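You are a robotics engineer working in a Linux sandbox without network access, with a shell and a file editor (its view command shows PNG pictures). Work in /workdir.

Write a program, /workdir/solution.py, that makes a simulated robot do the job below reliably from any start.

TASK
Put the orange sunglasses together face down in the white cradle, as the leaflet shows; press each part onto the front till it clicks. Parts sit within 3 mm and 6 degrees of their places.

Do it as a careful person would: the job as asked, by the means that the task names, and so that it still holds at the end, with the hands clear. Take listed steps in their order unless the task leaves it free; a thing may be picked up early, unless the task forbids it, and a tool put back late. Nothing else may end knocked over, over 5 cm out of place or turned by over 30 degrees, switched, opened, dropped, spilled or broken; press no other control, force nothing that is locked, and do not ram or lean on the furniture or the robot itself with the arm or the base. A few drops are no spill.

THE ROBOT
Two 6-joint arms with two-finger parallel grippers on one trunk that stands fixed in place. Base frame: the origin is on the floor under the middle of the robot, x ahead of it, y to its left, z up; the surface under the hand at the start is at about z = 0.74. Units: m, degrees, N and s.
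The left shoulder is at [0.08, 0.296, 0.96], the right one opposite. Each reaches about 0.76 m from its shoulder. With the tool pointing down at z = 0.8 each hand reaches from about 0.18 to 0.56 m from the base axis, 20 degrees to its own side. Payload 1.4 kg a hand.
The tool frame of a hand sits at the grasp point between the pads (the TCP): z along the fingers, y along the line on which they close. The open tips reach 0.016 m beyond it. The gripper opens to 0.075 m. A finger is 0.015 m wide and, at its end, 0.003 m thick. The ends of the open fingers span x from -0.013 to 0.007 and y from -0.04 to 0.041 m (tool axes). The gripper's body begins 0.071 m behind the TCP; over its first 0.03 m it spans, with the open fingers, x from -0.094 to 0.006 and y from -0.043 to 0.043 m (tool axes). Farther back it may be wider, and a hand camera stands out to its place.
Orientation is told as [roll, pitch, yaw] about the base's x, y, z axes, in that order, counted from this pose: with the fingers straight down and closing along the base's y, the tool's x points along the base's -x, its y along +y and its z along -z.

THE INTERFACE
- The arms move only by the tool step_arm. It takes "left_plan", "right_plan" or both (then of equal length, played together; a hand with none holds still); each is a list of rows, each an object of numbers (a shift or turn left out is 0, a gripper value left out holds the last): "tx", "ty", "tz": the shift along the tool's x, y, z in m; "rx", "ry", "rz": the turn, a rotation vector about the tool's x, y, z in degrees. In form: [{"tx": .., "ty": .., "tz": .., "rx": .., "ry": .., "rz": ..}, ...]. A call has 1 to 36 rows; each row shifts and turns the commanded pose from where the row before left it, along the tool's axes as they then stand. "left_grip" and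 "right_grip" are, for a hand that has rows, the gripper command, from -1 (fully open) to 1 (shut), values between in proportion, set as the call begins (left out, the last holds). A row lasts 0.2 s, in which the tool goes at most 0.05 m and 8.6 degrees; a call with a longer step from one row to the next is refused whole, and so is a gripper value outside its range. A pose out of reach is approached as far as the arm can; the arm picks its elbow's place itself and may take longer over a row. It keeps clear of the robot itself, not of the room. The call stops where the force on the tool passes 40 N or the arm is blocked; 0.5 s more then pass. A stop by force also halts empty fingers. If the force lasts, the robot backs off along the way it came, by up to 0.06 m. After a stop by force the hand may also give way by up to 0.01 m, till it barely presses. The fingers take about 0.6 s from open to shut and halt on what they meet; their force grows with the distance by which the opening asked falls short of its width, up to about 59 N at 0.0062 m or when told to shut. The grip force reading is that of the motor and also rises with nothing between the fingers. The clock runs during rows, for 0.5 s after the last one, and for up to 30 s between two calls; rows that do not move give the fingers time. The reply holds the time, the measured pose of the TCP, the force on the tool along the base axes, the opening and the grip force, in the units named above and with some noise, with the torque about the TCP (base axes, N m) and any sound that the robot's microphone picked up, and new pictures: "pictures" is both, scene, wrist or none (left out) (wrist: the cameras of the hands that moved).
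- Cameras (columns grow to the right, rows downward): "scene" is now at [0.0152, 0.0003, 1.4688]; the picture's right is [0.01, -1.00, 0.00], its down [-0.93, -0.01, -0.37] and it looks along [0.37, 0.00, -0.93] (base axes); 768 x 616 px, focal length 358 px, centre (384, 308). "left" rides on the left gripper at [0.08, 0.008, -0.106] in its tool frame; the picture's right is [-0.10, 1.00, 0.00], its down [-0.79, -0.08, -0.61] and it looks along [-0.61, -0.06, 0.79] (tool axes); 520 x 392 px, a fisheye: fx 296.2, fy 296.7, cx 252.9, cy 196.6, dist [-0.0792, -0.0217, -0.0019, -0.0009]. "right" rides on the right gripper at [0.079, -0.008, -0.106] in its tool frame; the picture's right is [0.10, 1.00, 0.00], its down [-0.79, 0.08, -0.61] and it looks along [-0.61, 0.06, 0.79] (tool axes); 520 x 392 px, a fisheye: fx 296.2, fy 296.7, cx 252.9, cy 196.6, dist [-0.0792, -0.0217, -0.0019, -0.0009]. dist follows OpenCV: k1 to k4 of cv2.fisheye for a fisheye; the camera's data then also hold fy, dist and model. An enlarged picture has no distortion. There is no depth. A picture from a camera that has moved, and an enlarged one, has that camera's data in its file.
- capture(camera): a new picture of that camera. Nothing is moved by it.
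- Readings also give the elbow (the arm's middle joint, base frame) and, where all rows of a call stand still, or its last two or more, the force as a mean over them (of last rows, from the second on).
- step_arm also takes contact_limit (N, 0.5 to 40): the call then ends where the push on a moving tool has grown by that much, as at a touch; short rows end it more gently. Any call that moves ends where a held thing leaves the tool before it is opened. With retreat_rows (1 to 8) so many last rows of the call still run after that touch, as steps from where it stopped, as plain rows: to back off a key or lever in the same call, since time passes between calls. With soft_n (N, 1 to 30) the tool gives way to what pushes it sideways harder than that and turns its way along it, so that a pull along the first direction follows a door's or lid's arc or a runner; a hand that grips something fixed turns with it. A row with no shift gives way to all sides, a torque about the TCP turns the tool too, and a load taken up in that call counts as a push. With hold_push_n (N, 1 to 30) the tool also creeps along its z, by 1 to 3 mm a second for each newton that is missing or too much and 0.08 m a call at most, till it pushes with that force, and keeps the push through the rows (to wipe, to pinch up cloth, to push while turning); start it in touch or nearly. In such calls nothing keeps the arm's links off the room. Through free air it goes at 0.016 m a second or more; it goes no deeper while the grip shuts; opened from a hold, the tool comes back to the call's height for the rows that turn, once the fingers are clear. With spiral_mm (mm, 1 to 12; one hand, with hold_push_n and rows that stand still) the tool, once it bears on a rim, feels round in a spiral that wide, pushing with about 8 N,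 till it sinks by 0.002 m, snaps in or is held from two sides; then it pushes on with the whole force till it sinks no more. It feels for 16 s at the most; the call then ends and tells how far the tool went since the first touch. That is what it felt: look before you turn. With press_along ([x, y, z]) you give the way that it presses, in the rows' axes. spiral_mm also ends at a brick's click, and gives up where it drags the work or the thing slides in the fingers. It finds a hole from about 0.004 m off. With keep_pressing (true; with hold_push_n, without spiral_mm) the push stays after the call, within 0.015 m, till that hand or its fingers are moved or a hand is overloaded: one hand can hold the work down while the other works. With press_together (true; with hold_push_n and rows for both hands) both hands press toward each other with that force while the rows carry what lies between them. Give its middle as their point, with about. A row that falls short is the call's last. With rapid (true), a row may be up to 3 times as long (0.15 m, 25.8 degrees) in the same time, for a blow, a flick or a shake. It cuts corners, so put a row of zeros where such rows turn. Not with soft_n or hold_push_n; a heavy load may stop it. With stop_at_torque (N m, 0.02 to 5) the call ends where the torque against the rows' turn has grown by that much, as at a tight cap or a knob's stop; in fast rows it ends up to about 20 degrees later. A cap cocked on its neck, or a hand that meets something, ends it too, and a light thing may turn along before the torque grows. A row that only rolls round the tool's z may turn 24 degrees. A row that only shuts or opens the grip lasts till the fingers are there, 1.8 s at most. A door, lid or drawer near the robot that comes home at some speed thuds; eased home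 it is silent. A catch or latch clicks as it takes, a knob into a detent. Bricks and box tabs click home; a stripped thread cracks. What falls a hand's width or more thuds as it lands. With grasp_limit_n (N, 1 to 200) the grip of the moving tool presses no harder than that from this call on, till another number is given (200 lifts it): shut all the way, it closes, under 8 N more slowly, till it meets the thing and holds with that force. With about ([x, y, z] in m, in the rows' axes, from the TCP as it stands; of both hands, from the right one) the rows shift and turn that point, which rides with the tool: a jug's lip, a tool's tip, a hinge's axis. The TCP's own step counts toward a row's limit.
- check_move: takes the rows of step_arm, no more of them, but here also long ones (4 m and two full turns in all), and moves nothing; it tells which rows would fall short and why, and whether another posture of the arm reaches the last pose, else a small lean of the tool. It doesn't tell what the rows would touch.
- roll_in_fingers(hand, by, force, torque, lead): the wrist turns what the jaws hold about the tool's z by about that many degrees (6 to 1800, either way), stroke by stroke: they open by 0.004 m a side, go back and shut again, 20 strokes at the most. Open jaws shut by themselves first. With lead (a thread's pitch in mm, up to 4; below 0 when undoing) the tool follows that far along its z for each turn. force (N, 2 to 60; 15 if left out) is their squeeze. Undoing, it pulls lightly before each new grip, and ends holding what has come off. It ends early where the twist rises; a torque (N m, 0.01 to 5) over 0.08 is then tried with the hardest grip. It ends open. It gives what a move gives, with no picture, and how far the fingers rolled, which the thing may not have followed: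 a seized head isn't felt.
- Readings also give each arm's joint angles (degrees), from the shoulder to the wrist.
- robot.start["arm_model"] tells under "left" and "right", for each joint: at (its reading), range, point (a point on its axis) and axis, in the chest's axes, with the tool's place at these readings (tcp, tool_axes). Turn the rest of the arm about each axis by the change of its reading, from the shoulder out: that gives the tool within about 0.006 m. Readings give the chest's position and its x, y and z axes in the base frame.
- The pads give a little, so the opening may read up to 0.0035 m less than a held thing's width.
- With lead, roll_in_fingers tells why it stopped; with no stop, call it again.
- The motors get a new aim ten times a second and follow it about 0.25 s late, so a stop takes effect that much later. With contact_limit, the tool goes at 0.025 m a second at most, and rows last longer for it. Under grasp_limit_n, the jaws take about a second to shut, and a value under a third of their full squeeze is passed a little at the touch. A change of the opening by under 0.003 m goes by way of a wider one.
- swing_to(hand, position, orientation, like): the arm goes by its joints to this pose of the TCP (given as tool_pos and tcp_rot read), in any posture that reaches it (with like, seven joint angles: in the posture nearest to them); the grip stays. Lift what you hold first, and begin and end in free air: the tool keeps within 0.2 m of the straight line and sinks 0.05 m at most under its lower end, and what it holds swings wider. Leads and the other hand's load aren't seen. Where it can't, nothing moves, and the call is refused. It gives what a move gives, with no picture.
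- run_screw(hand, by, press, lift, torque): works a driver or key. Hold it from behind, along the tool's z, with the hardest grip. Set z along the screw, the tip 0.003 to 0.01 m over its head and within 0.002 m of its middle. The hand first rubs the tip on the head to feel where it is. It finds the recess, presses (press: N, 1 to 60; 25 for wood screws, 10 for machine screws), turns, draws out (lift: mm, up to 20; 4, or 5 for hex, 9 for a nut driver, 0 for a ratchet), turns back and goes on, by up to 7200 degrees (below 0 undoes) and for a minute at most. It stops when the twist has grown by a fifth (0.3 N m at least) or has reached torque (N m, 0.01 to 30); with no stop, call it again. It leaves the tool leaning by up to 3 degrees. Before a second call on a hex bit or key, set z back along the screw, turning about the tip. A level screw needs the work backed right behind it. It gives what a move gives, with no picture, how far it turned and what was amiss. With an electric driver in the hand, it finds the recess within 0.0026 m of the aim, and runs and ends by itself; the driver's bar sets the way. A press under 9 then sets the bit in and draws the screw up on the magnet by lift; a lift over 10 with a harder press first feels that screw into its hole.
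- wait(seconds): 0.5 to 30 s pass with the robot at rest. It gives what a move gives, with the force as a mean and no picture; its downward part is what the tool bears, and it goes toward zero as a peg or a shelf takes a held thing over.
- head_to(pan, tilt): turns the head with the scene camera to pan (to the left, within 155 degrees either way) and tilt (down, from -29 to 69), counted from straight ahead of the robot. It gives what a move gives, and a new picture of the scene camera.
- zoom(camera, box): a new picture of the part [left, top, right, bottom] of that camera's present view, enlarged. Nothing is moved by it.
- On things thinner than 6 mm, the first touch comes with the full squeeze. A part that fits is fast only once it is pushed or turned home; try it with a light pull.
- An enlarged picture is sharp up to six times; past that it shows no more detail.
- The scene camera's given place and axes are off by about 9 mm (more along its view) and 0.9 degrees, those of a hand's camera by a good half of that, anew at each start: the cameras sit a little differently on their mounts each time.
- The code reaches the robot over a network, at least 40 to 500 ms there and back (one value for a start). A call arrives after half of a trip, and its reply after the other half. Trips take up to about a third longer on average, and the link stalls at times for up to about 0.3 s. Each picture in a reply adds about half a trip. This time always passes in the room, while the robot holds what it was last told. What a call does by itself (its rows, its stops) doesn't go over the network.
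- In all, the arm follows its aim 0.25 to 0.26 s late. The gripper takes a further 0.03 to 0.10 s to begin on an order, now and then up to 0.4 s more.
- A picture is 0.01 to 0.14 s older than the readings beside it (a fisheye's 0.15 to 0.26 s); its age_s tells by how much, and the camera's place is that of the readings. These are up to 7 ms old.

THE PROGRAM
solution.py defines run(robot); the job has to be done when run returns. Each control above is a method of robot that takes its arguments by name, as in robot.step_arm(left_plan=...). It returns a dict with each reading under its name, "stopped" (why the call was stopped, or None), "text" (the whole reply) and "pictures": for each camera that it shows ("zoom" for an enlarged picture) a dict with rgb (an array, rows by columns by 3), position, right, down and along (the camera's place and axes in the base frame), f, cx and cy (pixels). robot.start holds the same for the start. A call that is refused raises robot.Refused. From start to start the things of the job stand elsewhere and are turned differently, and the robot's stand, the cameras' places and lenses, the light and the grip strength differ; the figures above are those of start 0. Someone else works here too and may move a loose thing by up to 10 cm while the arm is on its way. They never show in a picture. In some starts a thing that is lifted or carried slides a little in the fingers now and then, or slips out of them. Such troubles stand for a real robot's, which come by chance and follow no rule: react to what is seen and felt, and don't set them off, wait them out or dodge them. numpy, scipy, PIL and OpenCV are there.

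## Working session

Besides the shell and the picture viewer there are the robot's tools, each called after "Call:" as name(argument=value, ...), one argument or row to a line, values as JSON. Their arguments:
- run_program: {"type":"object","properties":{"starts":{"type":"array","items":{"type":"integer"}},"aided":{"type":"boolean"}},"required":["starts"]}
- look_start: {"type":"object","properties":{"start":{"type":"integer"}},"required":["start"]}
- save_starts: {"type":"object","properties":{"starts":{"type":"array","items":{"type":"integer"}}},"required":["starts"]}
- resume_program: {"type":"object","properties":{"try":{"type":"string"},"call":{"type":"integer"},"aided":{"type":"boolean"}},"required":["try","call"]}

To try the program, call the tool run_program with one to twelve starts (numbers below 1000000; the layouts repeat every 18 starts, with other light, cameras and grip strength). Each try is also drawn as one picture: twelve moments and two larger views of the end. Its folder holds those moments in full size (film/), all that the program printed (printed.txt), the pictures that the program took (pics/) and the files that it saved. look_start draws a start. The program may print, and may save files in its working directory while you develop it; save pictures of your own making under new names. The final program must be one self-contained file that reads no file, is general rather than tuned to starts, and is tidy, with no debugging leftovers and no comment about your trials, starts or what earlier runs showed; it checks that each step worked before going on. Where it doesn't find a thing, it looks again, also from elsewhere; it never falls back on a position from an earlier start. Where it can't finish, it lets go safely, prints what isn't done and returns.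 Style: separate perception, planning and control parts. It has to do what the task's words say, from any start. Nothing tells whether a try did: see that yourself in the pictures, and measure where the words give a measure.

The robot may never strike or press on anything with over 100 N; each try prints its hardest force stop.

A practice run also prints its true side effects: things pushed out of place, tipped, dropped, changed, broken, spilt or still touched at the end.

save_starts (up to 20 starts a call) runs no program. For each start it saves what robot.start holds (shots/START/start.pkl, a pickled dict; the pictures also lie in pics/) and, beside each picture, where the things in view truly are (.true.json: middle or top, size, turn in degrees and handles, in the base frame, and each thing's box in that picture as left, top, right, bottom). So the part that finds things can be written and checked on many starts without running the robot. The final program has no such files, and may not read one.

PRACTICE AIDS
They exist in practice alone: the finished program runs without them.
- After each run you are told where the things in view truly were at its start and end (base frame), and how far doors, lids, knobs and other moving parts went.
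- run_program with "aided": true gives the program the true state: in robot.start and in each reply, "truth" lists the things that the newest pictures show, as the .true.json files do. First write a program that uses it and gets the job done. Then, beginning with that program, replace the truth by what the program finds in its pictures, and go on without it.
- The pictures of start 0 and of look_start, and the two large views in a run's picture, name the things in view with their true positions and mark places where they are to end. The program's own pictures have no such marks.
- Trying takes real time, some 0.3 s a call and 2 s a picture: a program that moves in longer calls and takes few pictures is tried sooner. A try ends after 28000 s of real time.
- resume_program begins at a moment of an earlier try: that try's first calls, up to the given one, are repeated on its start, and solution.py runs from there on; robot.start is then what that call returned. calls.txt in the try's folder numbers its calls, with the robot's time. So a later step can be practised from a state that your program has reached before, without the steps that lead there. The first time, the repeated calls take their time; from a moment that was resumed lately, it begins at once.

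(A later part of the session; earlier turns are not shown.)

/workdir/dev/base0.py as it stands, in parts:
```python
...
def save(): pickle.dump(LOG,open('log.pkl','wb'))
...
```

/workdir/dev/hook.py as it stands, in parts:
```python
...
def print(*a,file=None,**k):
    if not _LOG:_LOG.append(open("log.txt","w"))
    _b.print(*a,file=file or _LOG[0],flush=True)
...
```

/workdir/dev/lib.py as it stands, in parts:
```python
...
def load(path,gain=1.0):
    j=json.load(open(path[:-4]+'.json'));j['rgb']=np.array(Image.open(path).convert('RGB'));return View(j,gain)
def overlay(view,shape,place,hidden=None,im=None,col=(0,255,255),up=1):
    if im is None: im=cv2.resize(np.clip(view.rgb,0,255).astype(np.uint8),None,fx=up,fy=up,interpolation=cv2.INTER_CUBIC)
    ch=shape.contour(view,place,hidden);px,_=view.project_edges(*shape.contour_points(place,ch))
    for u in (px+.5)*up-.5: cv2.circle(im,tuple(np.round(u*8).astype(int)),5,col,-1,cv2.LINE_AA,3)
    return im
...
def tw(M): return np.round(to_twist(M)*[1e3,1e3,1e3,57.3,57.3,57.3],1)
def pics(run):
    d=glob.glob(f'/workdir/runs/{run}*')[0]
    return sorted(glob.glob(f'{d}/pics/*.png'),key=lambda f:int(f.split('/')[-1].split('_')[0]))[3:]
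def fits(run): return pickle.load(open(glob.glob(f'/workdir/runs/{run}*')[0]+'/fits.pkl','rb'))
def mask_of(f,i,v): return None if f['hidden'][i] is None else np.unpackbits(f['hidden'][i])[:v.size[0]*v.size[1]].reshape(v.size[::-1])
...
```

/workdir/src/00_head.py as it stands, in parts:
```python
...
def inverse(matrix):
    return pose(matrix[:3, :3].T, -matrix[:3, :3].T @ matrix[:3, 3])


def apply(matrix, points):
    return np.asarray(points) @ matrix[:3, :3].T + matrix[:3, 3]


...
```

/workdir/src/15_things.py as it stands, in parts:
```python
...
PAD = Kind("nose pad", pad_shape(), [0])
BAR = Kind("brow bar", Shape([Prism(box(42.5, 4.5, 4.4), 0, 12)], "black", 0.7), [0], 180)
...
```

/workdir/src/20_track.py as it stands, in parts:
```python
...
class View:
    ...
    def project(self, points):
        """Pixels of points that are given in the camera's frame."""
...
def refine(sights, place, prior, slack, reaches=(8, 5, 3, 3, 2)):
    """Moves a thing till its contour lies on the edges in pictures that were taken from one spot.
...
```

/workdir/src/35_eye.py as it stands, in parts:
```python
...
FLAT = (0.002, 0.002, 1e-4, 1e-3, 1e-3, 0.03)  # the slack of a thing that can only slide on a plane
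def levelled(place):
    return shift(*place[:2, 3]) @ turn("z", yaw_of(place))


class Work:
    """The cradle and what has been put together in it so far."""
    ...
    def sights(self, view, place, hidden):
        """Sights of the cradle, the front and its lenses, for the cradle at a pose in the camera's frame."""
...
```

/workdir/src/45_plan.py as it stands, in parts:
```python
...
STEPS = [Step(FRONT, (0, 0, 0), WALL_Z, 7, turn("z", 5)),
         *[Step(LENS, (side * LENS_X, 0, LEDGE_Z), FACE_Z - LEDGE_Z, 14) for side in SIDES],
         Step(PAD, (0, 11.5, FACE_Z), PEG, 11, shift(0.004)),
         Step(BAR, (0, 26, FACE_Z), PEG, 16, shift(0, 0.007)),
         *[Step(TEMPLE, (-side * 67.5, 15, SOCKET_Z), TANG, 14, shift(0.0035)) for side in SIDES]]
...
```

```bash
cd /workdir; cat dev/show.sh dev/ed.py; cat dev/t11.py; cut -c1-200 runs/019_start2/log.txt
```

```text
#!/bin/bash
# show.sh RUN_start pattern
sed -e 's/  */ /g; s/\[ /[/g; s/ \]/]/g' /workdir/runs/$1/log.txt | grep -E "${2:-.}" | cut -c1-${3:-170}
def sub(f,a,b,n=1):
    f=f if '/' in f else [g for g in __import__('glob').glob('/workdir/src/*.py') if f in g][0]
    s=open(f).read();assert s.count(a)>=1,(f,a[:80]);open(f,'w').write(s.replace(a,b) if n==0 else s.replace(a,b,n))
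def block(f,start,end,new):
    """replaces from the text start up to (not including) the text end"""
    f=f if '/' in f else [g for g in __import__('glob').glob('/workdir/src/*.py') if f in g][0]
    s=open(f).read();i=s.index(start);j=len(s) if end is None else s.index(end,i+1);open(f,'w').write(s[:i]+new+s[j:])
exec(open('/workdir/dev/lib.py').read())
import re
run=sys.argv[1];F=fits(run);P=pics(run);n=-1;names=[s.name for s in STEPS];rng=np.random.default_rng(0)
for line in open(glob.glob(f'/workdir/runs/{run}*')[0]+'/log.txt'):
    m=re.search(r'== (.*?) (left|right) lean',line)
    if m: n=names.index(m.group(1));print(m.group(1));k=0
    m=re.match(r'\[\d+ f(\d+) p\d+\] look',line)
    if not m or n<1: continue
    k+=1
    if k>7 and int(m.group(1)) not in (311,389,394,406,442): continue
    i=int(m.group(1));f=F[i-2];v=load(P[int(f['tags'][0][1:])],f['gain'][0]);hid=mask_of(f,1,v)
    W=Work(np.eye(4));W.done=STEPS[:n];res=[]
    for x,y in ((0,0),(1.2,1.2),(-1.2,-1.2)):
        W.play=shift(x*MM,y*MM);pl=f['place']
        for it in range(2):
            S=W.sights(v,pl,hid);w=refine(S[:1],pl,f['prior'],f['slack'],(4,3,2))
            g=refine(S[1:],w.place,w.place,FLAT,(6,4,3,2));W.play=levelled(inverse(w.place)@g.place@W.play)
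            j=refine(W.sights(v,w.place,hid),w.place,f['prior'],f['slack'],(3,2));pl=j.place
        res.append(f"{tw(W.play)[[0,1,5]]} {g.support:.2f}/{g.count}")
    print(i,*res,'walls',tw(inverse(f['place'])@w.place)[:5],'joint',tw(inverse(f['place'])@j.place)[:3])
[7 f1 p2] calib 1.0 [  7.3  -1.9 -12.3  -0.    0.1  -0.3]
[14 f3 p5] calib 0.99 [ 7.1  2.   4.8  0.1  0.1 -0.5]
[18 f6 p9] cradle (453.0,-7.4,762.0 yaw -90.6 tilt 0.0)
[22 f10 p12] cradle (453.0,-7.4,762.0 yaw -90.5 tilt 0.1) [-0.1  0.2  0.3  1.   1.9  0.4 -0.1 -0.7]
[28 f14 p15] cradle (452.9,-7.1,762.2 yaw -90.5 tilt 0.2) [ 0.5  0.1  0.3  2.   1.4 -3.9  6.7 -6.3]
[32 f15 p17] found ['(528.3,228.0,764.0 yaw -104.8 tilt 0.0)']
[32 f15 p17] == front left lean 10 heading 0 cost 8 False
[34 f16 p18] locate 0.97 757 (526.9,230.2,762.3 yaw -104.7 tilt 0.5)
[34 f16 p18] seen [ -1.4  -3.2 -52.6   0.3  -0.6   1.1]
[37 f17 p19] locate 0.97 704 (526.4,230.5,762.0 yaw -104.7 tilt 0.4)
[37 f17 p19] seen [ -3.4  -0.2 -15.1  -0.   -0.1  -0.1]
[39 f18 p20] locate 0.94 677 (526.4,230.0,761.9 yaw -104.6 tilt 0.4)
[39 f18 p20] seen [-0.9 -0.  -0.3  0.3  0.2  0.1]
[42 f19 p21] load 0.95 1.2 0.0211 [ 1.   0.9  0.  -0.   0.1 -0.3] [-0.   0.2  0.2  0.1  0.3  0. ]
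[44 f20 p22] load 0.94 0.1 0.0211 [-0.   0.1 -0.1 -0.1 -0.2 -0.1] [-0.   0.3  0.1  0.1  0.2 -0.1]
[45 f22 p23] look [ 0.7 -2.5 34.5 -0.2 -0.4 -0.9] 0.95 [-1.3  0.9  1.1  0.1 -0.1  0.3] [0. 0. 0.]
[47 f24 p24] look [-0.2  2.1  7.2  0.6  0.7  5.7] 0.99 [-1.4  0.2  0.3  0.  -0.2  0.2] [0. 0. 0.]
[49 f26 p25] look [ 0.3  0.5  7.  -0.1 -0.1  5.3] 1.0 [-0.7 -0.2  0.4 -0.  -0.2  0.1] [0. 0. 0.]
[50 f26 p25] land 2.7 [-0.6, 0.4, 7.2]
[51 f28 p26] look [ 0.4  1.   2.1 -0.1 -0.1  5.3] 1.0 [-0.4 -0.3 -0.7  0.  -0.1  0. ] [0. 0. 0.]
[51 f28 p26] gauged -0.1
[53 f30 p27] look [ 0.5 -0.3  3.9  0.4 -0.  -0.1] 1.0 [-0.   0.2  0.5 -0.   0.   0. ] [0. 0. 0.]
[55 f32 p28] look [ 0.4 -0.1  4.9 -0.  -0.1 -0.1] 0.99 [ 0.4 -0.3  0.  -0.   0.  -0. ] [0. 0. 0.]
[56 f32 p28] down 0.9 [0.8, -1.6, 5.7] clicks 0 elbow 60.8
[57 f34 p29] look [ 0.4  0.4  0.1 -0.3 -0.1 -0.1] 0.99 [-0.2 -0.4 -0.2  0.1 -0.   0. ] [0. 0. 0.]
[61 f38 p30] front 0.88 [ 0.3 -0.1 -0.  -0.  -0.   0. ] 0.89 [ 0.1  0.2 -0.9  0.3  0.2  0.1]
[66 f40 p33] found ['(319.7,141.0,764.0 yaw 105.7 tilt 0.0)', '(294.6,229.1,764.0 yaw 105.8 tilt 0.0)']
[66 f40 p33] == right lens left lean 15 heading -90 cost 14 False
[68 f41 p34] locate 0.89 142 (295.0,227.3,763.9 yaw -74.3 tilt 0.2)
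[68 f41 p34] seen [  3.9  -1.  -47.7  -0.2   0.3  -0.2]
[70 f42 p35] locate 0.86 138 (295.3,228.7,763.8 yaw -74.1 tilt 0.1)
[70 f42 p35] seen [ -6.5  -0.8 -15.   -0.2   0.    0.3]
[72 f43 p36] locate 0.87 139 (294.8,228.8,763.7 yaw -74.3 tilt 0.1)
[72 f43 p36] seen [-1.   0.8  0.8  0.3  0.2  0.1]
[75 f44 p37] load 0.85 1.6 0.0396 [ 1.7  1.2 -0.3  0.9 -0.4  0.3] [ 0.5  0.1  0.7  1.  -0.4  0.5]
[77 f45 p38] load 0.83 0.3 0.0396 [ 1.1 -0.2 -0.9  0.7 -0.3 -0.5] [ 1.6  0.  -0.2  1.7 -0.6 -0. ]
[78 f49 p39] look [ 0.8 -3.1 32.7 -0.4 -0.6 -0.3] 0.92 [ 1.5  1.7  0.2  0.4 -0.  -0.3] [-0.2 -0.1  0.2]
[80 f53 p40] look [ 0.3 -0.5 14.   0.5  0.7  0.1] 0.87 [-0.7  2.2 -0.2  0.  -0.1  0. ] [-0.1  0.   0.5]
[82 f57 p41] look [ 0.2 -0.4  4.7  0.2  0.4  0.1] 0.85 [-0.4  1.1  0.2 -0.  -0.1 -0. ] [-0.2 -0.   0.4]
[83 f57 p41] down 2.2 [1.7, -2.0, 6.1] clicks 0 elbow 53.4
[91 f57 p41] finger 0.9 [-3.5, 1.3, 2.9] 1
[95 f58 p43] found ['(319.7,141.0,764.0 yaw 105.8 tilt 0.0)']
[95 f58 p43] == left lens left lean 5 heading -90 cost 4 False
[97 f59 p44] locate 0.93 149 (319.7,141.0,763.9 yaw -73.7 tilt 0.3)
[97 f59 p44] seen [  1.9   0.7 -46.6   0.2   0.2   0.6]
[99 f60 p45] locate 0.85 136 (319.7,141.5,763.9 yaw -74.1 tilt 0.1)
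[99 f60 p45] seen [ -2.4   0.1 -14.8  -0.2   0.3  -1.1]
[101 f61 p46] locate 0.84 135 (319.6,141.2,763.8 yaw -74.3 tilt 0.1)
[101 f61 p46] seen [ 0.6  0.  -0.4 -0.   0.1 -0.3]
[104 f62 p47] load 0.87 0.4 0.0396 [-0.3  0.1 -0.2  0.2 -0.1  0.4] [ 0.9  0.1 -0.   0.3 -0.1  0.2]
[106 f63 p48] load 0.7 0.2 0.0396 [ 1.1 -0.3 -1.3  0.5 -0.4  0.2] [ 2.  -0.2 -1.3  0.7 -0.5  0.4]
[107 f67 p49] look [ 0.8  1.9 32.   0.4 -1.1  1.1] 0.85 [ 0.7 -1.8 -1.   0.   0.7 -0.5] [-0.1  0.3 -0.2]
[109 f71 p50] look [ 2.1 -2.8 15.6 -0.3  0.4 -0.1] 0.92 [-1.5  1.1 -0.4 -0.   0.3  0. ] [-0.2  0.1 -0.3]
[111 f75 p51] look [ 0.8 -0.3 12.9  0.2  0.1 -0.5] 0.91 [-1.   0.8 -0.1 -0.1  0.4 -0. ] [-0.5  0.2 -0.3]
[113 f79 p52] look [ 0.3  0.9  4.8 -0.2  0.1 -0.1] 0.9 [-0.4  0.2 -0.3 -0.2  0.2 -0. ] [-0.6  0.2 -0.2]
[115 f83 p53] look [ 1.9  0.1  4.3 -0.1 -0.  -0. ] 0.91 [ 0.1 -0.4 -0.1 -0.2  0.1 -0.1] [-2.6  0.1 -0.3]
[117 f87 p54] look [ 1.2 -0.6  4.   0.   0.3  0. ] 0.93 [-0.4  0.4 -0.1 -0.   0.1  0. ] [-3.2  0.2 -0.3]
[119 f91 p55] look [-0.6  0.4  5.8 -0.2 -0.   0.1] 0.92 [-0.  -0.  -0.3  0.  -0.  -0. ] [-4.   0.3 -0.3]
[120 f91 p55] down 4.0 [1.0, -0.4, 12.5] clicks 0 elbow 64.7
[127 f91 p55] finger 6.2 [-3.2, 0.9, 12.2] 0
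[128 f91 p55] press 8.4 [-1.6, -1.0, 15.0] 0
[129 f91 p55] press 8.5 [0.7, -3.3, 18.0] 0
[130 f91 p55] press 10.8 [-1.2, -2.4, 21.2] 1
[136 f94 p59] found ['(309.0,-275.5,740.0 yaw -41.6 tilt 0.0)']
[136 f94 p59] == nose pad right lean 15 heading 0 cost 11 False
[138 f95 p60] locate 0.75 152 (308.9,-271.9,739.9 yaw -41.1 tilt 0.1)
[138 f95 p60] seen [  2.   -7.7 -47.5   0.5   0.1   1.1]
[140 f96 p61] locate 0.72 142 (308.8,-272.7,739.9 yaw -41.5 tilt 0.3)
[140 f96 p61] seen [ -5.1   0.8 -14.3   0.3   0.   -0.2]
[142 f97 p62] locate 0.68 128 (308.4,-272.6,739.9 yaw -41.1 tilt 0.3)
[142 f97 p62] seen [-0.5 -0.3  0.6 -0.2 -0.1  0.6]
[145 f98 p63] load 0.7 0.1 0.0127 [ 0.1  0.2 -0.3  0.1 -0.  -0.1] [ 0.1 -0.3  0.7 -0.1 -0.  -0.1]
[147 f99 p64] load 0.74 0.2 0.0127 [-0.1  3.1 -2.8  0.5 -0.  -0.1] [-0.   2.8 -2.1  0.3 -0.  -0.2]
[148 f103 p65] look [-1.4 -1.9 32.1 -0.   0.1  0.6] 0.83 [-2.6  0.1 -0.1 -0.1  0.2  0.1] [-0.2 -0.4 -0.2]
[150 f107 p66] look [ 2.6  1.5 11.6  0.5 -0.4 -1.1] 0.96 [-0.8  0.3 -0.1  0.   0.2  0.1] [ 0.  -0.6 -0.2]
[152 f111 p67] look [ 4.6 -1.5 10.7 -0.5  0.1  0.2] 0.95 [ 0.2  0.6 -0.2  0.   0.1  0. ] [ 0.1 -0.6 -0.2]
[153 f111 p67] land 2.8 [-0.1, -0.8, 6.9]
[154 f115 p68] look [ 4.7 -0.8  5.5 -0.5  0.   0.3] 0.95 [ 0.1 -0.1 -0.6 -0.   0.   0. ] [ 0.1 -0.6 -0.3]
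[154 f115 p68] gauged 0.3
[156 f119 p69] look [ 1.   1.3  8.3  0.3 -0.2 -0.1] 0.96 [-0.8  0.   0.2  0.   0.   0.1] [ 0.  -0.6 -0.2]
[158 f123 p70] look [-0.9  0.1  8.8 -0.1  0.   0. ] 0.95 [-0.4 -0.2  0.   0.   0.   0.1] [-0.  -0.6 -0.2]
[160 f127 p71] look [ 0.2 -1.   8.1 -0.1 -0.1 -0.2] 0.96 [-0.2 -0.  -0.   0.   0.   0. ] [-0.  -0.6 -0.2]
[162 f131 p72] look [-1.6 -0.1  9.8 -0.2 -0.1  0.3] 0.95 [ 0.9  0.5 -0.1 -0.  -0.  -0.1] [ 0.  -0.6 -0.2]
[164 f135 p73] look [ 0.2 -0.3  7.4 -0.   0.2 -0.1] 0.95 [ 0.1  0.  -0.  -0.   0.   0. ] [ 0.  -0.6 -0.3]
[165 f135 p73] down 1.6 [3.6, 3.3, 7.9] clicks 1 elbow 62.7
[166 f139 p74] look [-0.1 -0.7  0.9 -0.1  0.4 -0.2] 0.95 [ 0.3 -0.1 -0.4  0.  -0.1 -0. ] [ 0.1 -0.3 -0.1]
[171 f140 p76] found ['(458.1,-313.9,740.0 yaw 176.4 tilt 0.0)']
[171 f140 p76] == brow bar right lean 25 heading 90 cost 18 False
[173 f141 p77] locate 0.91 192 (454.9,-311.0,740.0 yaw 176.1 tilt 0.0)
[173 f141 p77] seen [ -3.7  -1.5 -45.9  -0.2  -0.2  -1.7]
[175 f142 p78] locate 0.92 193 (454.8,-311.4,739.9 yaw 176.1 tilt 0.2)
[175 f142 p78] seen [ -6.9   0.7 -13.2   0.1  -0.1   1.1]
[177 f143 p79] locate 0.86 180 (454.1,-311.1,739.8 yaw 176.1 tilt 0.7)
[177 f143 p79] seen [-0.6  0.7  0.2  0.  -0.7  0.1]
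[180 f144 p80] load 1.0 0.5 0.0081 [-0.6  0.  -0.2 -0.2 -0.9  0. ] [ 1.2  0.  -0.1 -0.2 -1.6  0. ]
[182 f145 p81] load 0.98 0.2 0.0081 [-1.2 -0.1 -1.1 -0.1  0.6 -0.1] [ 0.  -0.1 -1.2 -0.4 -1.  -0. ]
[183 f149 p82] look [ 0.1 -3.8 34.   0.  -0.5  0.1] 0.76 [-0.4 -0.7  0.  -0.1  0.2 -0.1] [ 1.9  0.4 -0.1]
[185 f153 p83] look [-8.8  0.5 16.2  0.4 -0.2 -0.4] 0.87 [ 0.5 -0.1 -0.1 -0.2  0.1 -0.1] [2.4 0.5 0.2]
[187 f157 p84] look [-5.7 -0.4  9.9 -0.   0.1 -0.1] 0.92 [-0.  -0.2  0.  -0.2  0.1 -0. ] [2.3 0.5 0.2]
[188 f157 p84] land 3.2 [1.6, 0.3, 9.4]
[189 f161 p85] look [-5.4 -0.3  6.2 -0.3  0.4 -0.1] 0.94 [-0.3 -0.8 -0.8 -0.2  0.   0. ] [2.2 0.5 0.3]
[189 f161 p85] gauged -0.4
[191 f165 p86] look [-1.4 -1.1 12.9 -0.5  0.3  0.3] 0.93 [-0.7 -0.4 -0.5 -0.2  0.   0.1] [2.1 0.6 0.1]
[193 f169 p87] look [ 0.7  0.9  6.1  0.3 -0.3 -0.2] 0.95 [-0.2  0.2  0.3 -0.   0.1 -0. ] [1.9 0.5 0.2]
[195 f173 p88] look [ 0.1 -0.5  6.   0.  -0.  -0. ] 0.96 [-0.   0.1  0.4 -0.   0.1 -0. ] [1.9 0.5 0.2]
[196 f173 p88] down 5.6 [0.4, 0.3, 13.7] clicks 0 elbow 65.4
[197 f177 p89] look [-0.7  0.   5.9  0.   0.6 -0. ] 0.94 [-1.1 -1.2 -1.2 -0.2 -0.1  0.1] [2.  0.5 0.2]
[199 f178 p90] load 0.82 0.9 0.0081 [ 0.4  0.3  0.5 -0.3 -2.  -0.5] [ 1.   0.3  0.  -0.5 -3.5 -0.5]
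[201 f182 p91] look [-0.9 -2.9 12.9 -0.3 -0.6  0.3] 0.94 [ 1.   1.2  0.8 -0.1  0.1 -0.2] [2.1 0.5 0.2]
[203 f186 p92] look [ 1.5 -1.5 12.5 -0.5  0.5 -0.3] 0.94 [-1.  -0.7 -0.8 -0.  -0.   0.2] [2.1 0.5 0.1]
[205 f190 p93] look [-1.4  2.   2.9  0.7 -0.3 -0.1] 0.93 [ 0.9  0.9  0.7 -0.1  0.  -0.1] [1.9 0.6 0.2]
[207 f194 p94] look [ 0.5  0.   8.1 -0.4  0.2  0.2] 0.95 [-1.1 -0.7  0.6  0.   0.   0.1] [2.2 0.7 0.2]
[208 f194 p94] down 5.7 [1.9, -1.0, 11.7] clicks 0 elbow 64.1
[209 f198 p95] look [-0.1  0.7  6.2 -0.3  0.5  0.2] 0.94 [-0.9 -1.1 -1.2 -0.2 -0.1  0.1] [2.2 0.7 0.2]
[211 f199 p96] load 0.69 1.2 0.0081 [ 0.2  0.7  0.5 -0.1 -1.8 -1.1] [ 0.9  0.7  0.  -0.3 -3.4 -1.1]
[213 f203 p97] look [-6.5 -1.8 18.4 -0.3 -0.8 -0.1] 0.94 [ 0.8  1.1  1.6  0.2  0.1 -0.1] [2.2 0.6 0.1]
[215 f207 p98] look [-7.4  0.2 13.9  0.2  0.1 -0.2] 0.95 [ 0.9  0.5 -0.  -0.1 -0.  -0.1] [2.  0.7 0.1]
[216 f207 p98] land 2.7 [-3.0, -1.7, 8.2]
[217 f211 p99] look [-6.9  0.   5.8  0.   0.2 -0.3] 0.91 [ 0.1 -0.  -0.8 -0.1 -0.  -0. ] [1.9 0.6 0.2]
[217 f211 p99] gauged 0.0
[219 f215 p100] look [-1.1 -2.1 12.7 -0.3  0.5  0.6] 0.96 [-0.5 -0.6 -0.8 -0.  -0.   0. ] [1.7 0.7 0. ]
[221 f219 p101] look [ 1.  -0.3 12.3 -0.1  0.5 -0.5] 0.95 [-1.  -1.  -1.1 -0.  -0.1  0.2] [1.7 0.6 0.2]
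[223 f223 p102] look [-1.  -0.5  5.6 -0.2 -0.1  0.6] 0.91 [-0.4 -0.1  0.1  0.1  0.   0. ] [1.7 0.5 0. ]
[225 f227 p103] look [-0.6 -0.4  6.2  0.8 -0.3  0.6] 0.93 [ 0.3  0.4  0.4  0.1  0.  -0.2] [ 1.5  0.5 -0.2]
[227 f231 p104] look [ 0.7 -1.5 12.4 -0.4  0.2 -0.5] 0.95 [-0.6 -0.4 -0.6  0.  -0.   0.1] [ 1.8  0.5 -0.1]
[229 f235 p105] look [ 1.  -0.4  5.8 -0.   0.1  0.3] 0.81 [-0.1  0.3  0.5  0.1  0.   0. ] [ 0.5 -0.2 -0.7]
[231 f239 p106] look [ 1.  -0.2  6.6  0.3 -0.5  0.3] 0.93 [ 0.   0.   0.  -0.   0.1 -0. ] [ 0.5 -0.3 -0.6]
[233 f243 p107] look [ 0.2 -1.4 12.5 -0.6  0.2 -0.2] 0.9 [-0.3 -0.3 -0.8 -0.  -0.   0. ] [ 0.5 -0.3 -0.6]
[234 f243 p107] down 5.6 [-2.1, -3.6, 16.4] clicks 0 elbow 67.8
[235 f247 p108] look [-5.   0.6  5.4 -0.1  1.9 -0.9] 0.84 [-0.  -0.4 -1.7 -0.1 -0.3  0. ] [1.7 0.6 0.3]
[238 f249 p110] load 0.43 3.7 0.0081 [ 1.  -0.4  5.1  0.5 -0.9  0.5] [ 1.5  0.3  5.2  0.2 -4.3 -0.5]
[238 f249 p110] TROUBLE the brow bar doesn't sit in the fingers as it should
[244 f249 p110] land 2.2 [-1.9, 1.2, 7.1]
[250 f250 p112] found ['(463.8,-309.7,740.0 yaw 177.6 tilt 0.0)']
[250 f250 p112] == brow bar right lean 20 heading 90 cost 18 False
[252 f251 p113] locate 1.0 210 (463.5,-310.1,740.0 yaw 177.0 tilt 0.3)
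[252 f251 p113] seen [  2.2  -1.4 -45.8  -0.1   0.2  -1.6]
[254 f252 p114] locate 1.0 210 (463.1,-310.1,739.9 yaw 177.1 tilt 0.4)
[254 f252 p114] seen [ -6.6   0.9 -14.5   0.1  -0.5   0.8]
[256 f253 p115] locate 0.93 196 (462.9,-309.0,739.9 yaw 177.2 tilt 0.3)
[256 f253 p115] seen [-0.1 -0.4  0.5 -0.1  0.2  0.4]
[259 f254 p116] load 1.0 0.3 0.0082 [-0.3  0.1  0.   0.4  0.2  0. ] [-0.6  0.1  1.7  0.4  0.3  0. ]
[261 f255 p117] load 1.0 0.0 0.0082 [-0.1 -0.  -0.2  0.1  0.1 -0.1] [-0.8  0.   1.5  0.5  0.5 -0. ]
[262 f259 p118] look [-0.8 -5.9 29.8 -0.1 -0.6  0.5] 0.92 [ 1.5  1.9  2.6  0.1  0.3 -0.2] [1.5 0.4 0. ]
[264 f263 p119] look [-7.8  0.9 16.2 -0.   0.1 -0.2] 0.91 [ 1.3  1.2  1.3  0.   0.1 -0.1] [1.8 0.4 0.3]
[266 f267 p120] look [-4.7 -1.1 12.  -0.2 -0.4 -0.3] 0.94 [-0.2 -0.6  0.5 -0.1  0.1  0.1] [2.  0.4 0.3]
[268 f271 p121] look [-8.9  0.5  9.   0.3  0.3  0.3] 0.93 [ 1.1  0.5  0.6 -0.1  0.  -0.1] [2.  0.5 0.4]
[269 f271 p121] land 1.8 [-0.8, -0.3, 5.0]
[270 f271 p121] land 3.5 [2.3, 1.4, 10.3]
[271 f275 p122] look [-8.8  0.9  4.6  0.2  0.3  0.2] 0.93 [ 0.7 -0.2 -0.9 -0.2 -0.  -0.1] [2.  0.5 0.4]
[271 f275 p122] gauged 1.2
[273 f279 p123] look [ 2.1 -1.6 12.5 -0.8 -0.2 -0.1] 0.92 [-0.5 -0.4 -0.2  0.   0.   0.1] [2.1 0.4 0.3]
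[275 f283 p124] look [-2.3  0.2  5.7  0.2  0.3  0. ] 0.93 [-0.1  0.   0.  -0.1 -0.   0.1] [2.  0.5 0.3]
[277 f287 p125] look [ 0.1  1.3  6.1  0.3 -0.4 -0.1] 0.92 [0.5 0.4 0.5 0.  0.  0. ] [2.2 0.5 0.4]
[279 f291 p126] look [ 0.9 -1.8 12.9 -0.4  0.1  0.2] 0.93 [-0.3 -0.4 -0.6 -0.1 -0.   0. ] [2.1 0.5 0.4]
[281 f295 p127] look [-2.   2.3  2.9  0.5 -0.1  0.1] 0.91 [ 0.2  0.3  0.9 -0.1  0.  -0. ] [2.1 0.6 0.3]
[283 f299 p128] look [-0.1 -0.9 12.6 -0.2  0.1 -0.2] 0.93 [ 0.1 -0.1 -0.5 -0.1  0.   0. ] [2.2 0.6 0.3]
[285 f303 p129] look [-0.4 -1.2 12.7 -0.2  0.2  0.3] 0.92 [ 0.3 -0.  -0.8 -0.  -0.  -0. ] [2.2 0.5 0.3]
[287 f307 p130] look [ 0.3  1.3  5.9 -0.1  0.1 -0.1] 0.92 [-0.6 -0.2 -0.2 -0.  -0.   0. ] [2.1 0.6 0.2]
[288 f307 p130] down 0.7 [-1.4, -1.6, 15.8] clicks 1 elbow 54.1
[289 f311 p131] look [-1.2  2.2 -0.2  0.1  0.6 -0.1] 0.92 [-0.9 -0.8 -0.4 -0.1 -0.1  0.1] [2.  0.7 0.2]
[295 f313 p134] found ['(532.6,-226.4,760.0 yaw -99.1 tilt 0.0)', '(537.2,-165.8,760.0 yaw -105.8 tilt 0.0)']
[295 f313 p134] == left temple right lean 35 heading 0 cost 24 False
[297 f314 p135] locate 0.79 234 (542.5,-167.4,760.0 yaw -104.5 tilt 0.1)
[297 f314 p135] seen [  6.2  -2.3 -84.9   1.3   0.4   0.3]
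[300 f315 p136] locate 0.75 221 (541.7,-167.9,760.0 yaw -102.8 tilt 0.2)
[300 f315 p136] seen [ -0.4   2.3 -84.8   0.7  -0.    1.7]
[302 f316 p137] locate 0.93 227 (540.7,-166.8,760.0 yaw -101.9 tilt 0.2)
[302 f316 p137] seen [ 0.4 -1.2  1.   0.7  0.4  0.7]
[305 f317 p138] load 1.0 0.1 0.0043 [ 0.1 -0.1 -0.  -0.1  0.  -0. ] [ 0.1 -1.8  0.3  0.1  0.   0. ]
[307 f318 p139] load 1.0 0.3 0.0043 [-0.2  0.3 -0.4  0.   0.1 -0. ] [-0.1 -1.5 -0.1  0.1  0.1 -0. ]
[308 f322 p140] look [ 1.2 -5.  31.5 -0.7  0.9  1.5] 0.72 [ 0.1  4.4  2.6  0.5 -0.3 -0.6] [-0.8 -0.   0.4]
[310 f326 p141] look [ 6.4  0.4 13.9  0.4 -0.8 -1.4] 0.98 [ 0.2  1.7  0.7  0.1 -0.1 -0.3] [-0.8 -0.1  0.3]
[312 f330 p142] look [ 5.6 -0.2 11.1 -0.3 -0.3  0.1] 0.97 [-0.6  1.   1.1  0.1 -0.2 -0.3] [-0.9 -0.2  0.2]
[314 f334 p143] look [ 3.5 -0.4 13.8 -0.1  0.1 -0.3] 0.99 [ 0.   1.   0.2  0.  -0.2 -0.2] [-0.8 -0.2  0.3]
[315 f334 p143] land 2.4 [0.0, 0.6, 3.1]
[316 f338 p144] look [2.9 0.2 8.6 0.1 0.3 0. ] 0.97 [-0.2  0.1 -0.7 -0.1 -0.2 -0.2] [-0.8 -0.2  0.2]
[316 f338 p144] gauged 0.4
[318 f342 p145] look [-2.   0.4 14.4  0.3  0.5 -0.1] 0.97 [ 0.   0.5 -0.4 -0.  -0.3 -0.2] [-0.8 -0.1  0.3]
[320 f346 p146] look [ 0.4 -0.3 11.7 -0.1 -0.2  0.3] 0.97 [ 0.3  0.3 -0.3 -0.  -0.2 -0.2] [-0.8 -0.2  0.3]
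[321 f346 p146] down 0.8 [-1.3, -0.2, 3.8] clicks 1 elbow 62.4
[322 f350 p147] look [ 0.4 -0.6  0.1 -0.3 -0.3  0.2] 0.99 [ 0.1 -0.  -0.4  0.  -0.2 -0.2] [-0.7  0.1  0.5]
[327 f351 p149] found ['(532.7,-226.4,760.0 yaw -99.2 tilt 0.0)']
[327 f351 p149] == right temple right lean 15 heading 0 cost 10 False
[329 f352 p150] locate 0.98 284 (528.8,-226.0,760.0 yaw -97.9 tilt 0.4)
[329 f352 p150] seen [ -1.1   2.  -86.5  -0.5   0.    0.3]
[332 f353 p151] locate 0.98 285 (528.9,-224.7,760.0 yaw -97.4 tilt 0.3)
[332 f353 p151] seen [  0.4  -0.8 -84.    0.3   0.2   0.7]
[334 f354 p152] locate 0.98 283 (527.3,-224.4,759.9 yaw -97.4 tilt 0.7)
[334 f354 p152] seen [-4.9  1.3 -3.1 -0.2  0.4 -0.3]
[336 f355 p153] locate 1.0 275 (527.0,-224.3,760.0 yaw -97.5 tilt 0.4)
[336 f355 p153] seen [ 1.1 -0.4 -0.  -0.  -0.6  0.1]
[339 f356 p154] load 1.0 0.4 0.0044 [-0.2  0.6 -0.  -0.1  0.2 -0. ] [-0.2  0.8  1.  -0.5  0.2 -0. ]
[341 f357 p155] load 1.0 0.1 0.0044 [ 0.   0.3 -0.7 -0.3 -0.  -0. ] [-0.2  1.1  0.3 -0.9  0.1 -0. ]
[342 f361 p156] look [-1.7 -1.6 34.3  0.2  0.3  1. ] 0.88 [ 1.5 -1.1 -1.5 -0.2 -0.1 -0.1] [ 0.5 -0.1  0.3]
[344 f365 p157] look [ 5.6  1.9 14.4  0.2 -0.4 -0.9] 0.94 [ 0.2 -1.3 -0.3 -0.1  0.1  0.2] [ 0.6 -0.2  0.2]
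[346 f369 p158] look [ 3.8 -0.4 11.4 -0.2 -0.1 -0.2] 0.97 [-0.3 -0.8  0.6 -0.   0.1  0.2] [ 0.7 -0.2  0.2]
[347 f369 p158] land 3.5 [2.9, 1.0, 9.2]
[348 f373 p159] look [ 3.9 -0.4 10.1 -0.1 -0.   0.1] 0.95 [ 0.1 -0.4 -0.8 -0.1 -0.   0.1] [ 0.5 -0.2  0. ]
[348 f373 p159] gauged -1.1
[350 f377 p160] look [ 0.2  1.1 12.5  0.4  0.2 -0.1] 0.95 [-0.6 -0.5  0.3 -0.1  0.1  0.2] [ 0.7 -0.3  0.2]
[352 f381 p161] look [-0.8 -0.9 11.2 -0.2 -0.  -0. ] 0.96 [ 0.7  0.4  0.2  0.1  0.1 -0. ] [ 0.7 -0.2  0.3]
[354 f385 p162] look [ 0.4 -0.2 11.4 -0.1  0.1 -0.2] 0.96 [-0.2 -0.5  0.3 -0.1  0.   0.1] [ 0.7 -0.2  0.2]
[355 f385 p162] down 7.4 [-0.2, 0.9, 15.7] clicks 0 elbow 72.7
[356 f389 p163] look [-0.3  1.7  9.1  0.4  0.3  0.1] 0.91 [-0.5 -1.  -2.5 -0.1  0.   0.2] [ 0.6 -0.3  0.1]
[358 f390 p164] load 0.95 8.0 0.0044 [ 0.3  5.9  5.8 -0.  -0.2  0. ] [ 0.1  7.4  5.6 -0.6 -0.1  0. ]
[360 f394 p165] look [ 6.5 -1.2 16.9  0.2 -0.5 -0.5] 0.74 [ 0.1  1.2  1.5  0.1  0.1 -0.1] [-1.2 -1.6  0.8]
[362 f398 p166] look [ 5.2 -0.8 14.3 -0.2 -0.  -0.7] 0.72 [ 0.2  0.3  0.3  0.1  0.  -0. ] [-2.2 -2.1  1.5]
[364 f402 p167] look [ 4.6  1.7 13.3  0.4  0.   0.1] 0.81 [ 0.2 -0.   0.2  0.   0.1 -0. ] [-4.2 -1.8  1.4]
[365 f402 p167] land 2.8 [-0.7, -1.2, 5.7]
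[366 f406 p168] look [ 2.6  2.   8.9  0.1 -0.1 -0.6] 0.75 [ 0.1 -0.2 -0.6 -0.   0.   0. ] [-1.6 -4.   2.1]
[366 f406 p168] gauged 0.1
[368 f410 p169] look [-0.2  7.6  5.9 -1.2 -0.1  1. ] 0.61 [-0.5 -5.   5.4  1.   0.  -0. ] [-0.3 -6.6  1.3]
[370 f414 p170] look [-0.3  5.9  7.3  0.1 -0.1  0.5] 0.58 [-0.1 -7.6  7.8  0.6  0.1  0.1] [ 0.4 -8.7  0.7]
[372 f418 p171] look [-0.3 -9.  20.3  0.9  0.1 -1.6] 0.63 [ 1.2  4.8 -2.  -0.1 -0.  -0.3] [  0.5 -10.8   2.4]
[374 f422 p172] look [ 1.5  5.9  8.5 -1.2  1.5  0.8] 0.77 [-0.6 -0.7  0.7  1.2 -1.4 -1.3] [ -0.3 -11.5   2.6]
[376 f426 p173] look [-1.1 -4.9 14.8  1.3 -1.2 -0.4] 0.68 [ 0.4  2.5 -1.4 -0.3  0.1 -0. ] [ -0.8 -11.    2. ]
[378 f430 p174] look [ 2.4  5.6  8.7 -1.2  1.5  1. ] 0.75 [-1.  -1.6  1.1  1.  -1.2 -1.1] [ -2.5 -11.4   2.1]
[380 f434 p175] look [-0.8 -4.9 14.4  1.3 -1.5 -0.4] 0.72 [ 0.2  1.8 -0.9 -0.4  0.3  0.2] [ -2.7 -11.    1.8]
[382 f438 p176] look [ 0.2  6.1  7.9 -0.9  1.1  0.8] 0.75 [-0.5 -1.7  1.   0.9 -0.9 -0.7] [ -2.2 -12.4   1.5]
[383 f438 p176] down 5.5 [1.0, 0.4, 13.2] clicks 1 elbow 77.9
[384 f442 p177] look [ 0.3  6.6  6.6 -0.4  1.   0.9] 0.78 [-0.3 -0.9 -1.1  0.3 -0.7 -0.5] [ -2.5 -13.3   1.2]
END frame front [0.445, 0.003, 0.772] -89.0 0
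END sun lens [0.443, -0.032, 0.77] -90.0 0
END sun lens [0.442, 0.037, 0.77] -92.0 0
END nose pad [0.447, 0.003, 0.776] -89.0 0
END brow bar [0.468, 0.003, 0.776] 91.0 0
END temple arm [0.447, 0.07, 0.839] -89.0 0
END temple arm [0.45, -0.065, 0.839] -89.0 0
```

```bash
cd /workdir; cat dev/lib.py dev/fits.py; ls runs runs/019_start2 | head -60
```

```text
import sys,pickle,json,glob,os
for f in sorted(glob.glob('/workdir/src/[0-8]*.py')): exec(compile(open(f).read(),f,'exec'))
from PIL import Image
sys.path.insert(0,'/workdir/dev');from sheet import sheet
def flat(c,yaw): return shift(*c)@turn('z',yaw)
def load(path,gain=1.0):
    j=json.load(open(path[:-4]+'.json'));j['rgb']=np.array(Image.open(path).convert('RGB'));return View(j,gain)
def overlay(view,shape,place,hidden=None,im=None,col=(0,255,255),up=1):
    if im is None: im=cv2.resize(np.clip(view.rgb,0,255).astype(np.uint8),None,fx=up,fy=up,interpolation=cv2.INTER_CUBIC)
    ch=shape.contour(view,place,hidden);px,_=view.project_edges(*shape.contour_points(place,ch))
    for u in (px+.5)*up-.5: cv2.circle(im,tuple(np.round(u*8).astype(int)),5,col,-1,cv2.LINE_AA,3)
    return im
def truth(s): return json.load(open(glob.glob(f'/workdir/shots/{s}/pics/*scene.true.json')[0]))['things']
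def start(s): return pickle.load(open(f'/workdir/shots/{s}/start.pkl','rb'))
def tw(M): return np.round(to_twist(M)*[1e3,1e3,1e3,57.3,57.3,57.3],1)
def pics(run):
    d=glob.glob(f'/workdir/runs/{run}*')[0]
    return sorted(glob.glob(f'{d}/pics/*.png'),key=lambda f:int(f.split('/')[-1].split('_')[0]))[3:]
def fits(run): return pickle.load(open(glob.glob(f'/workdir/runs/{run}*')[0]+'/fits.pkl','rb'))
def mask_of(f,i,v): return None if f['hidden'][i] is None else np.unpackbits(f['hidden'][i])[:v.size[0]*v.size[1]].reshape(v.size[::-1])
def note(*a):
    if a[0] is None: a[1].swells=a[2]
import sys,glob
from PIL import Image
d=glob.glob(f'/workdir/runs/{sys.argv[1]}*')[0];h=int(sys.argv[2]);W=1560
ims=[Image.open(f'{d}/fit_{int(a):03d}.jpg' if a.isdigit() else sorted(glob.glob(f'{d}/pics/*.png'),key=lambda f:int(f.split('/')[-1].split('_')[0]))[3:][int(a[1:])]).convert('RGB') for a in sys.argv[3:]]
ims=[i.resize((i.width*h//i.height,h),Image.LANCZOS) for i in ims]
x=y=0;pos=[]
for i in ims:
    if x+i.width>W:x=0;y+=h
    pos.append((x,y));x+=i.width
o=Image.new('RGB',(max(p[0]+i.width for p,i in zip(pos,ims)),y+h))
for p,i in zip(pos,ims):o.paste(i,p)
o.save('/workdir/pics/t1.png')
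runs:
002_start1
003_start0
004_start0
005_start0
006_start0
007_start0
008_start0
009_start0
009_start1
009_start10
009_start11
009_start2
009_start3
009_start4
009_start5
009_start6
009_start7
009_start8
009_start9
010_start0
011_start0
012_start0
013_start0
014_start0
014_start4
015_start0
016_start0
017_start0
017_start2
017_start4
017_start5
018_start0
019_start2

runs/019_start2:
calls.txt
film
film.png
fit_000.jpg
fit_001.jpg
fit_002.jpg
fit_003.jpg
fit_004.jpg
fit_005.jpg
fit_006.jpg
fit_007.jpg
fit_008.jpg
fit_009.jpg
fit_010.jpg
fit_011.jpg
fit_012.jpg
fit_013.jpg
fit_014.jpg
fit_015.jpg
fit_016.jpg
fit_017.jpg
fit_018.jpg
fit_019.jpg
fit_020.jpg
```

```bash
cd /workdir; cat > dev/t12.py <<'EOF'
exec(open('/workdir/dev/lib.py').read())
run='019';F=fits(run);P=pics(run)
mount=None
# mount of right hand
mount=inverse(F[3]['place'])
loadf=F[255];loadp=loadf['place']  # in camera frame
ims=[]
for i in (299,307,311):
    f=F[i-2];v=load(P[int(f['tags'][0][1:])],f['gain'][0]);hid=mask_of(f,1,v)
    W=Work(np.eye(4));W.done=STEPS[:4];pl=f['place']
    for it in range(3):
        S=W.sights(v,pl,hid);w=refine(S[:1],pl,f['prior'],f['slack'],(4,3,2))
        g=refine(S[1:],w.place,w.place,FLAT,(6,4,3,2));W.play=levelled(inverse(w.place)@g.place@W.play)
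        j=refine(W.sights(v,w.place,hid),w.place,f['prior'],f['slack'],(3,2));pl=j.place
    front=pl@W.play
    print(i,tw(W.play),tw(inverse(front@STEPS[4].seat)@loadp))
    im=None
    for sh,vv,h in W.sights(v,pl,hid): im=overlay(v,sh,pl,h,im,up=4)
    im=overlay(v,BAR.shape,loadp,None,im,(255,0,255),4)
    im=overlay(v,PAD.shape,front@STEPS[3].seat,None,im,(255,0,0),4)
    c=(v.project(apply(front,[0,0,0]))*4).astype(int)
    ims.append(im[max(0,c[1]-500):c[1]+600,max(0,c[0]-300):c[0]+300])
h=min(i.shape[0] for i in ims)
Image.fromarray(np.hstack([i[:h] for i in ims])).save('/workdir/pics/t1.png')
EOF
python3 dev/t12.py
```

```text
299 [-0.5  0.9  0.   0.   0.   0.4] [ 1.8 -3.1 11.8 -0.2  0.1 -0.3]
307 [-0.4  1.1  0.   0.   0.   0.3] [ 1.4 -1.   5.  -0.  -0.  -0.2]
311 [-0.4  1.2  0.   0.   0.   0.2] [-0.5 -0.1 -1.4 -0.1  0.7 -0.1]
```

View /workdir/pics/t1.png

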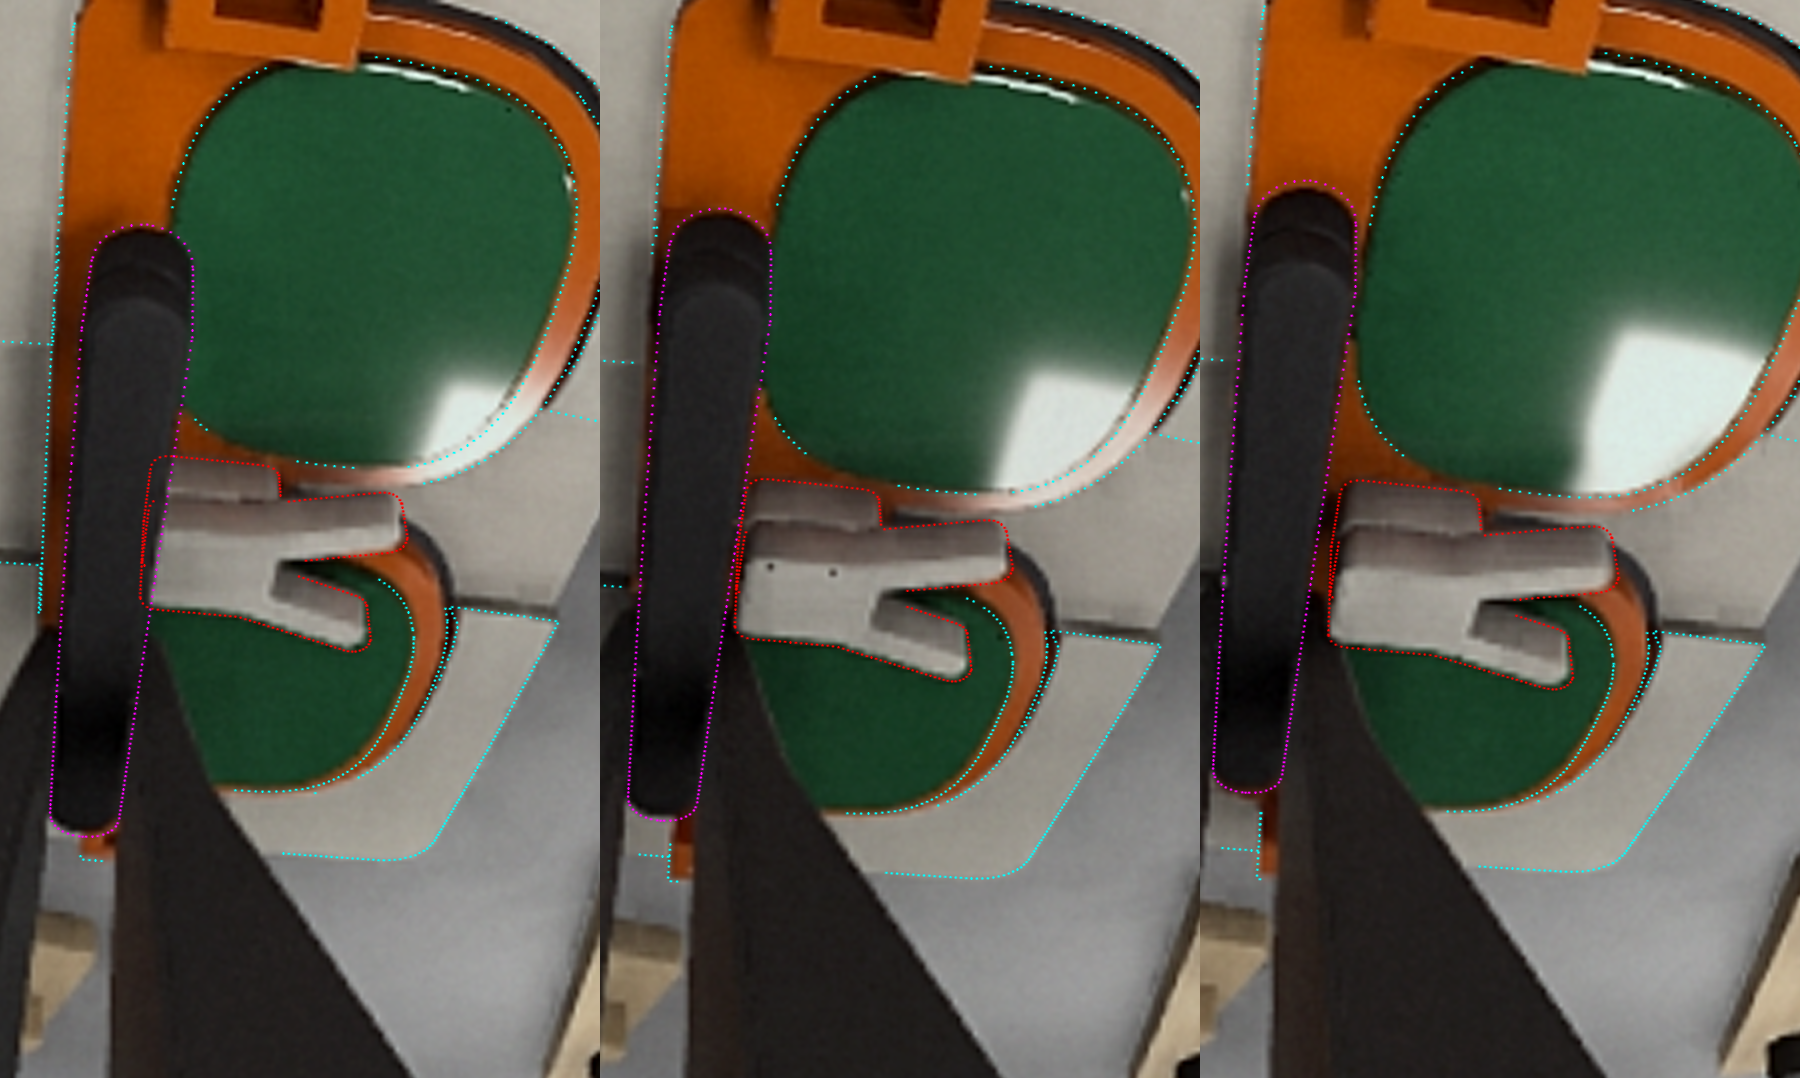

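```bash
cd /workdir; cat > dev/t13.py <<'EOF'
exec(open('/workdir/dev/lib.py').read())
run='019';F=fits(run);P=pics(run)
loadp=F[254]['place']
print(tw(inverse(F[254]['place'])@F[255]['place']))
for i in (299,307,311):
    print(i,[ (F[k]['tones'],round(F[k]['support'],2),F[k]['count']) for k in range(i-3,i+1)])
    for k in range(i-3,i+1):
        print('   ',tw(inverse(F[k]['place']@STEPS[4].seat)@loadp))
    j=json.load(open(P[int(F[i]['tags'][0][1:])][:-4]+'.json'));print({k:v for k,v in j.items()})
j=json.load(open(P[116][:-4]+'.json'));print(j)
EOF
python3 dev/t13.py; grep -E "^(259|287|288) " runs/019_start2/trace.txt
```

```text
[-0.1 -0.  -0.2  0.1  0.1 -0.1]
299 [(['orange', 'white'], np.float64(0.93), 539), (['white', 'orange'], np.float64(0.93), 538), (['white'], np.float64(0.96), 342), (['orange'], np.float64(0.89), 194)]
    [ 1.2 -2.2 11.7 -0.4 -0.   0.1]
    [ 1.2 -2.2 11.7 -0.4 -0.   0.1]
    [ 1.2 -2.2 11.7 -0.4 -0.   0.1]
    [ 1.1 -2.2 11.7 -0.4 -0.   0.2]
{'position': [0.4894, -0.0997, 0.8679], 'right': [-0.9948, -0.0994, -0.022], 'down': [-0.0684, 0.4933, 0.8672], 'along': [-0.0754, 0.8643, -0.4974], 'f': 296.2, 'cx': 252.9, 'cy': 196.6, 'fy': 296.7, 'dist': [-0.0792, -0.0217, -0.0019, -0.0009], 'model': 'fisheye', 'age_s': 0.214}
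307 [(['orange', 'white'], np.float64(0.92), 449), (['white', 'orange'], np.float64(0.92), 456), (['white'], np.float64(0.96), 310), (['orange'], np.float64(0.85), 142)]
    [ 0.9  0.   4.9 -0.1 -0.1  0.1]
    [ 0.9  0.   4.9 -0.1 -0.1  0.1]
    [ 0.9  0.   4.9 -0.1 -0.1  0.1]
    [ 1.  -0.   4.8 -0.1 -0.1  0.2]
{'position': [0.491, -0.0987, 0.861], 'right': [-0.9948, -0.0993, -0.0255], 'down': [-0.0716, 0.4956, 0.8656], 'along': [-0.0733, 0.8628, -0.5002], 'f': 296.2, 'cx': 252.9, 'cy': 196.6, 'fy': 296.7, 'dist': [-0.0792, -0.0217, -0.0019, -0.0009], 'model': 'fisheye', 'age_s': 0.224}
311 [(['orange', 'white'], np.float64(0.93), 468), (['white', 'orange'], np.float64(0.92), 455), (['white'], np.float64(0.95), 297), (['orange'], np.float64(0.86), 152)]
    [-0.8  1.  -1.3 -0.1  0.7  0.1]
    [-0.8  1.  -1.3 -0.1  0.7  0.1]
    [-0.8  1.  -1.3 -0.1  0.7  0.1]
    [-0.8  0.9 -1.4 -0.1  0.7  0.1]
{'position': [0.4914, -0.0975, 0.8533], 'right': [-0.9945, -0.1013, -0.0274], 'down': [-0.0734, 0.4844, 0.8717], 'along': [-0.075, 0.869, -0.4892], 'f': 296.2, 'cx': 252.9, 'cy': 196.6, 'fy': 296.7, 'dist': [-0.0792, -0.0217, -0.0019, -0.0009], 'model': 'fisheye', 'age_s': 0.207}
{'position': [0.3727, -0.3085, 0.8557], 'right': [-0.0629, 0.998, 0.0024], 'down': [0.5163, 0.0305, 0.8559], 'along': [0.8541, 0.055, -0.5172], 'f': 631.7, 'cx': 284.0, 'cy': 438.4, 'age_s': 0.222}
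288 step_arm right {'right_plan': 5} t 603.4 [0.4825, 0.0175, 0.7872] [-1.4, -1.6, 15.8] 0.0083 40.4 None ['heard: snap']
```

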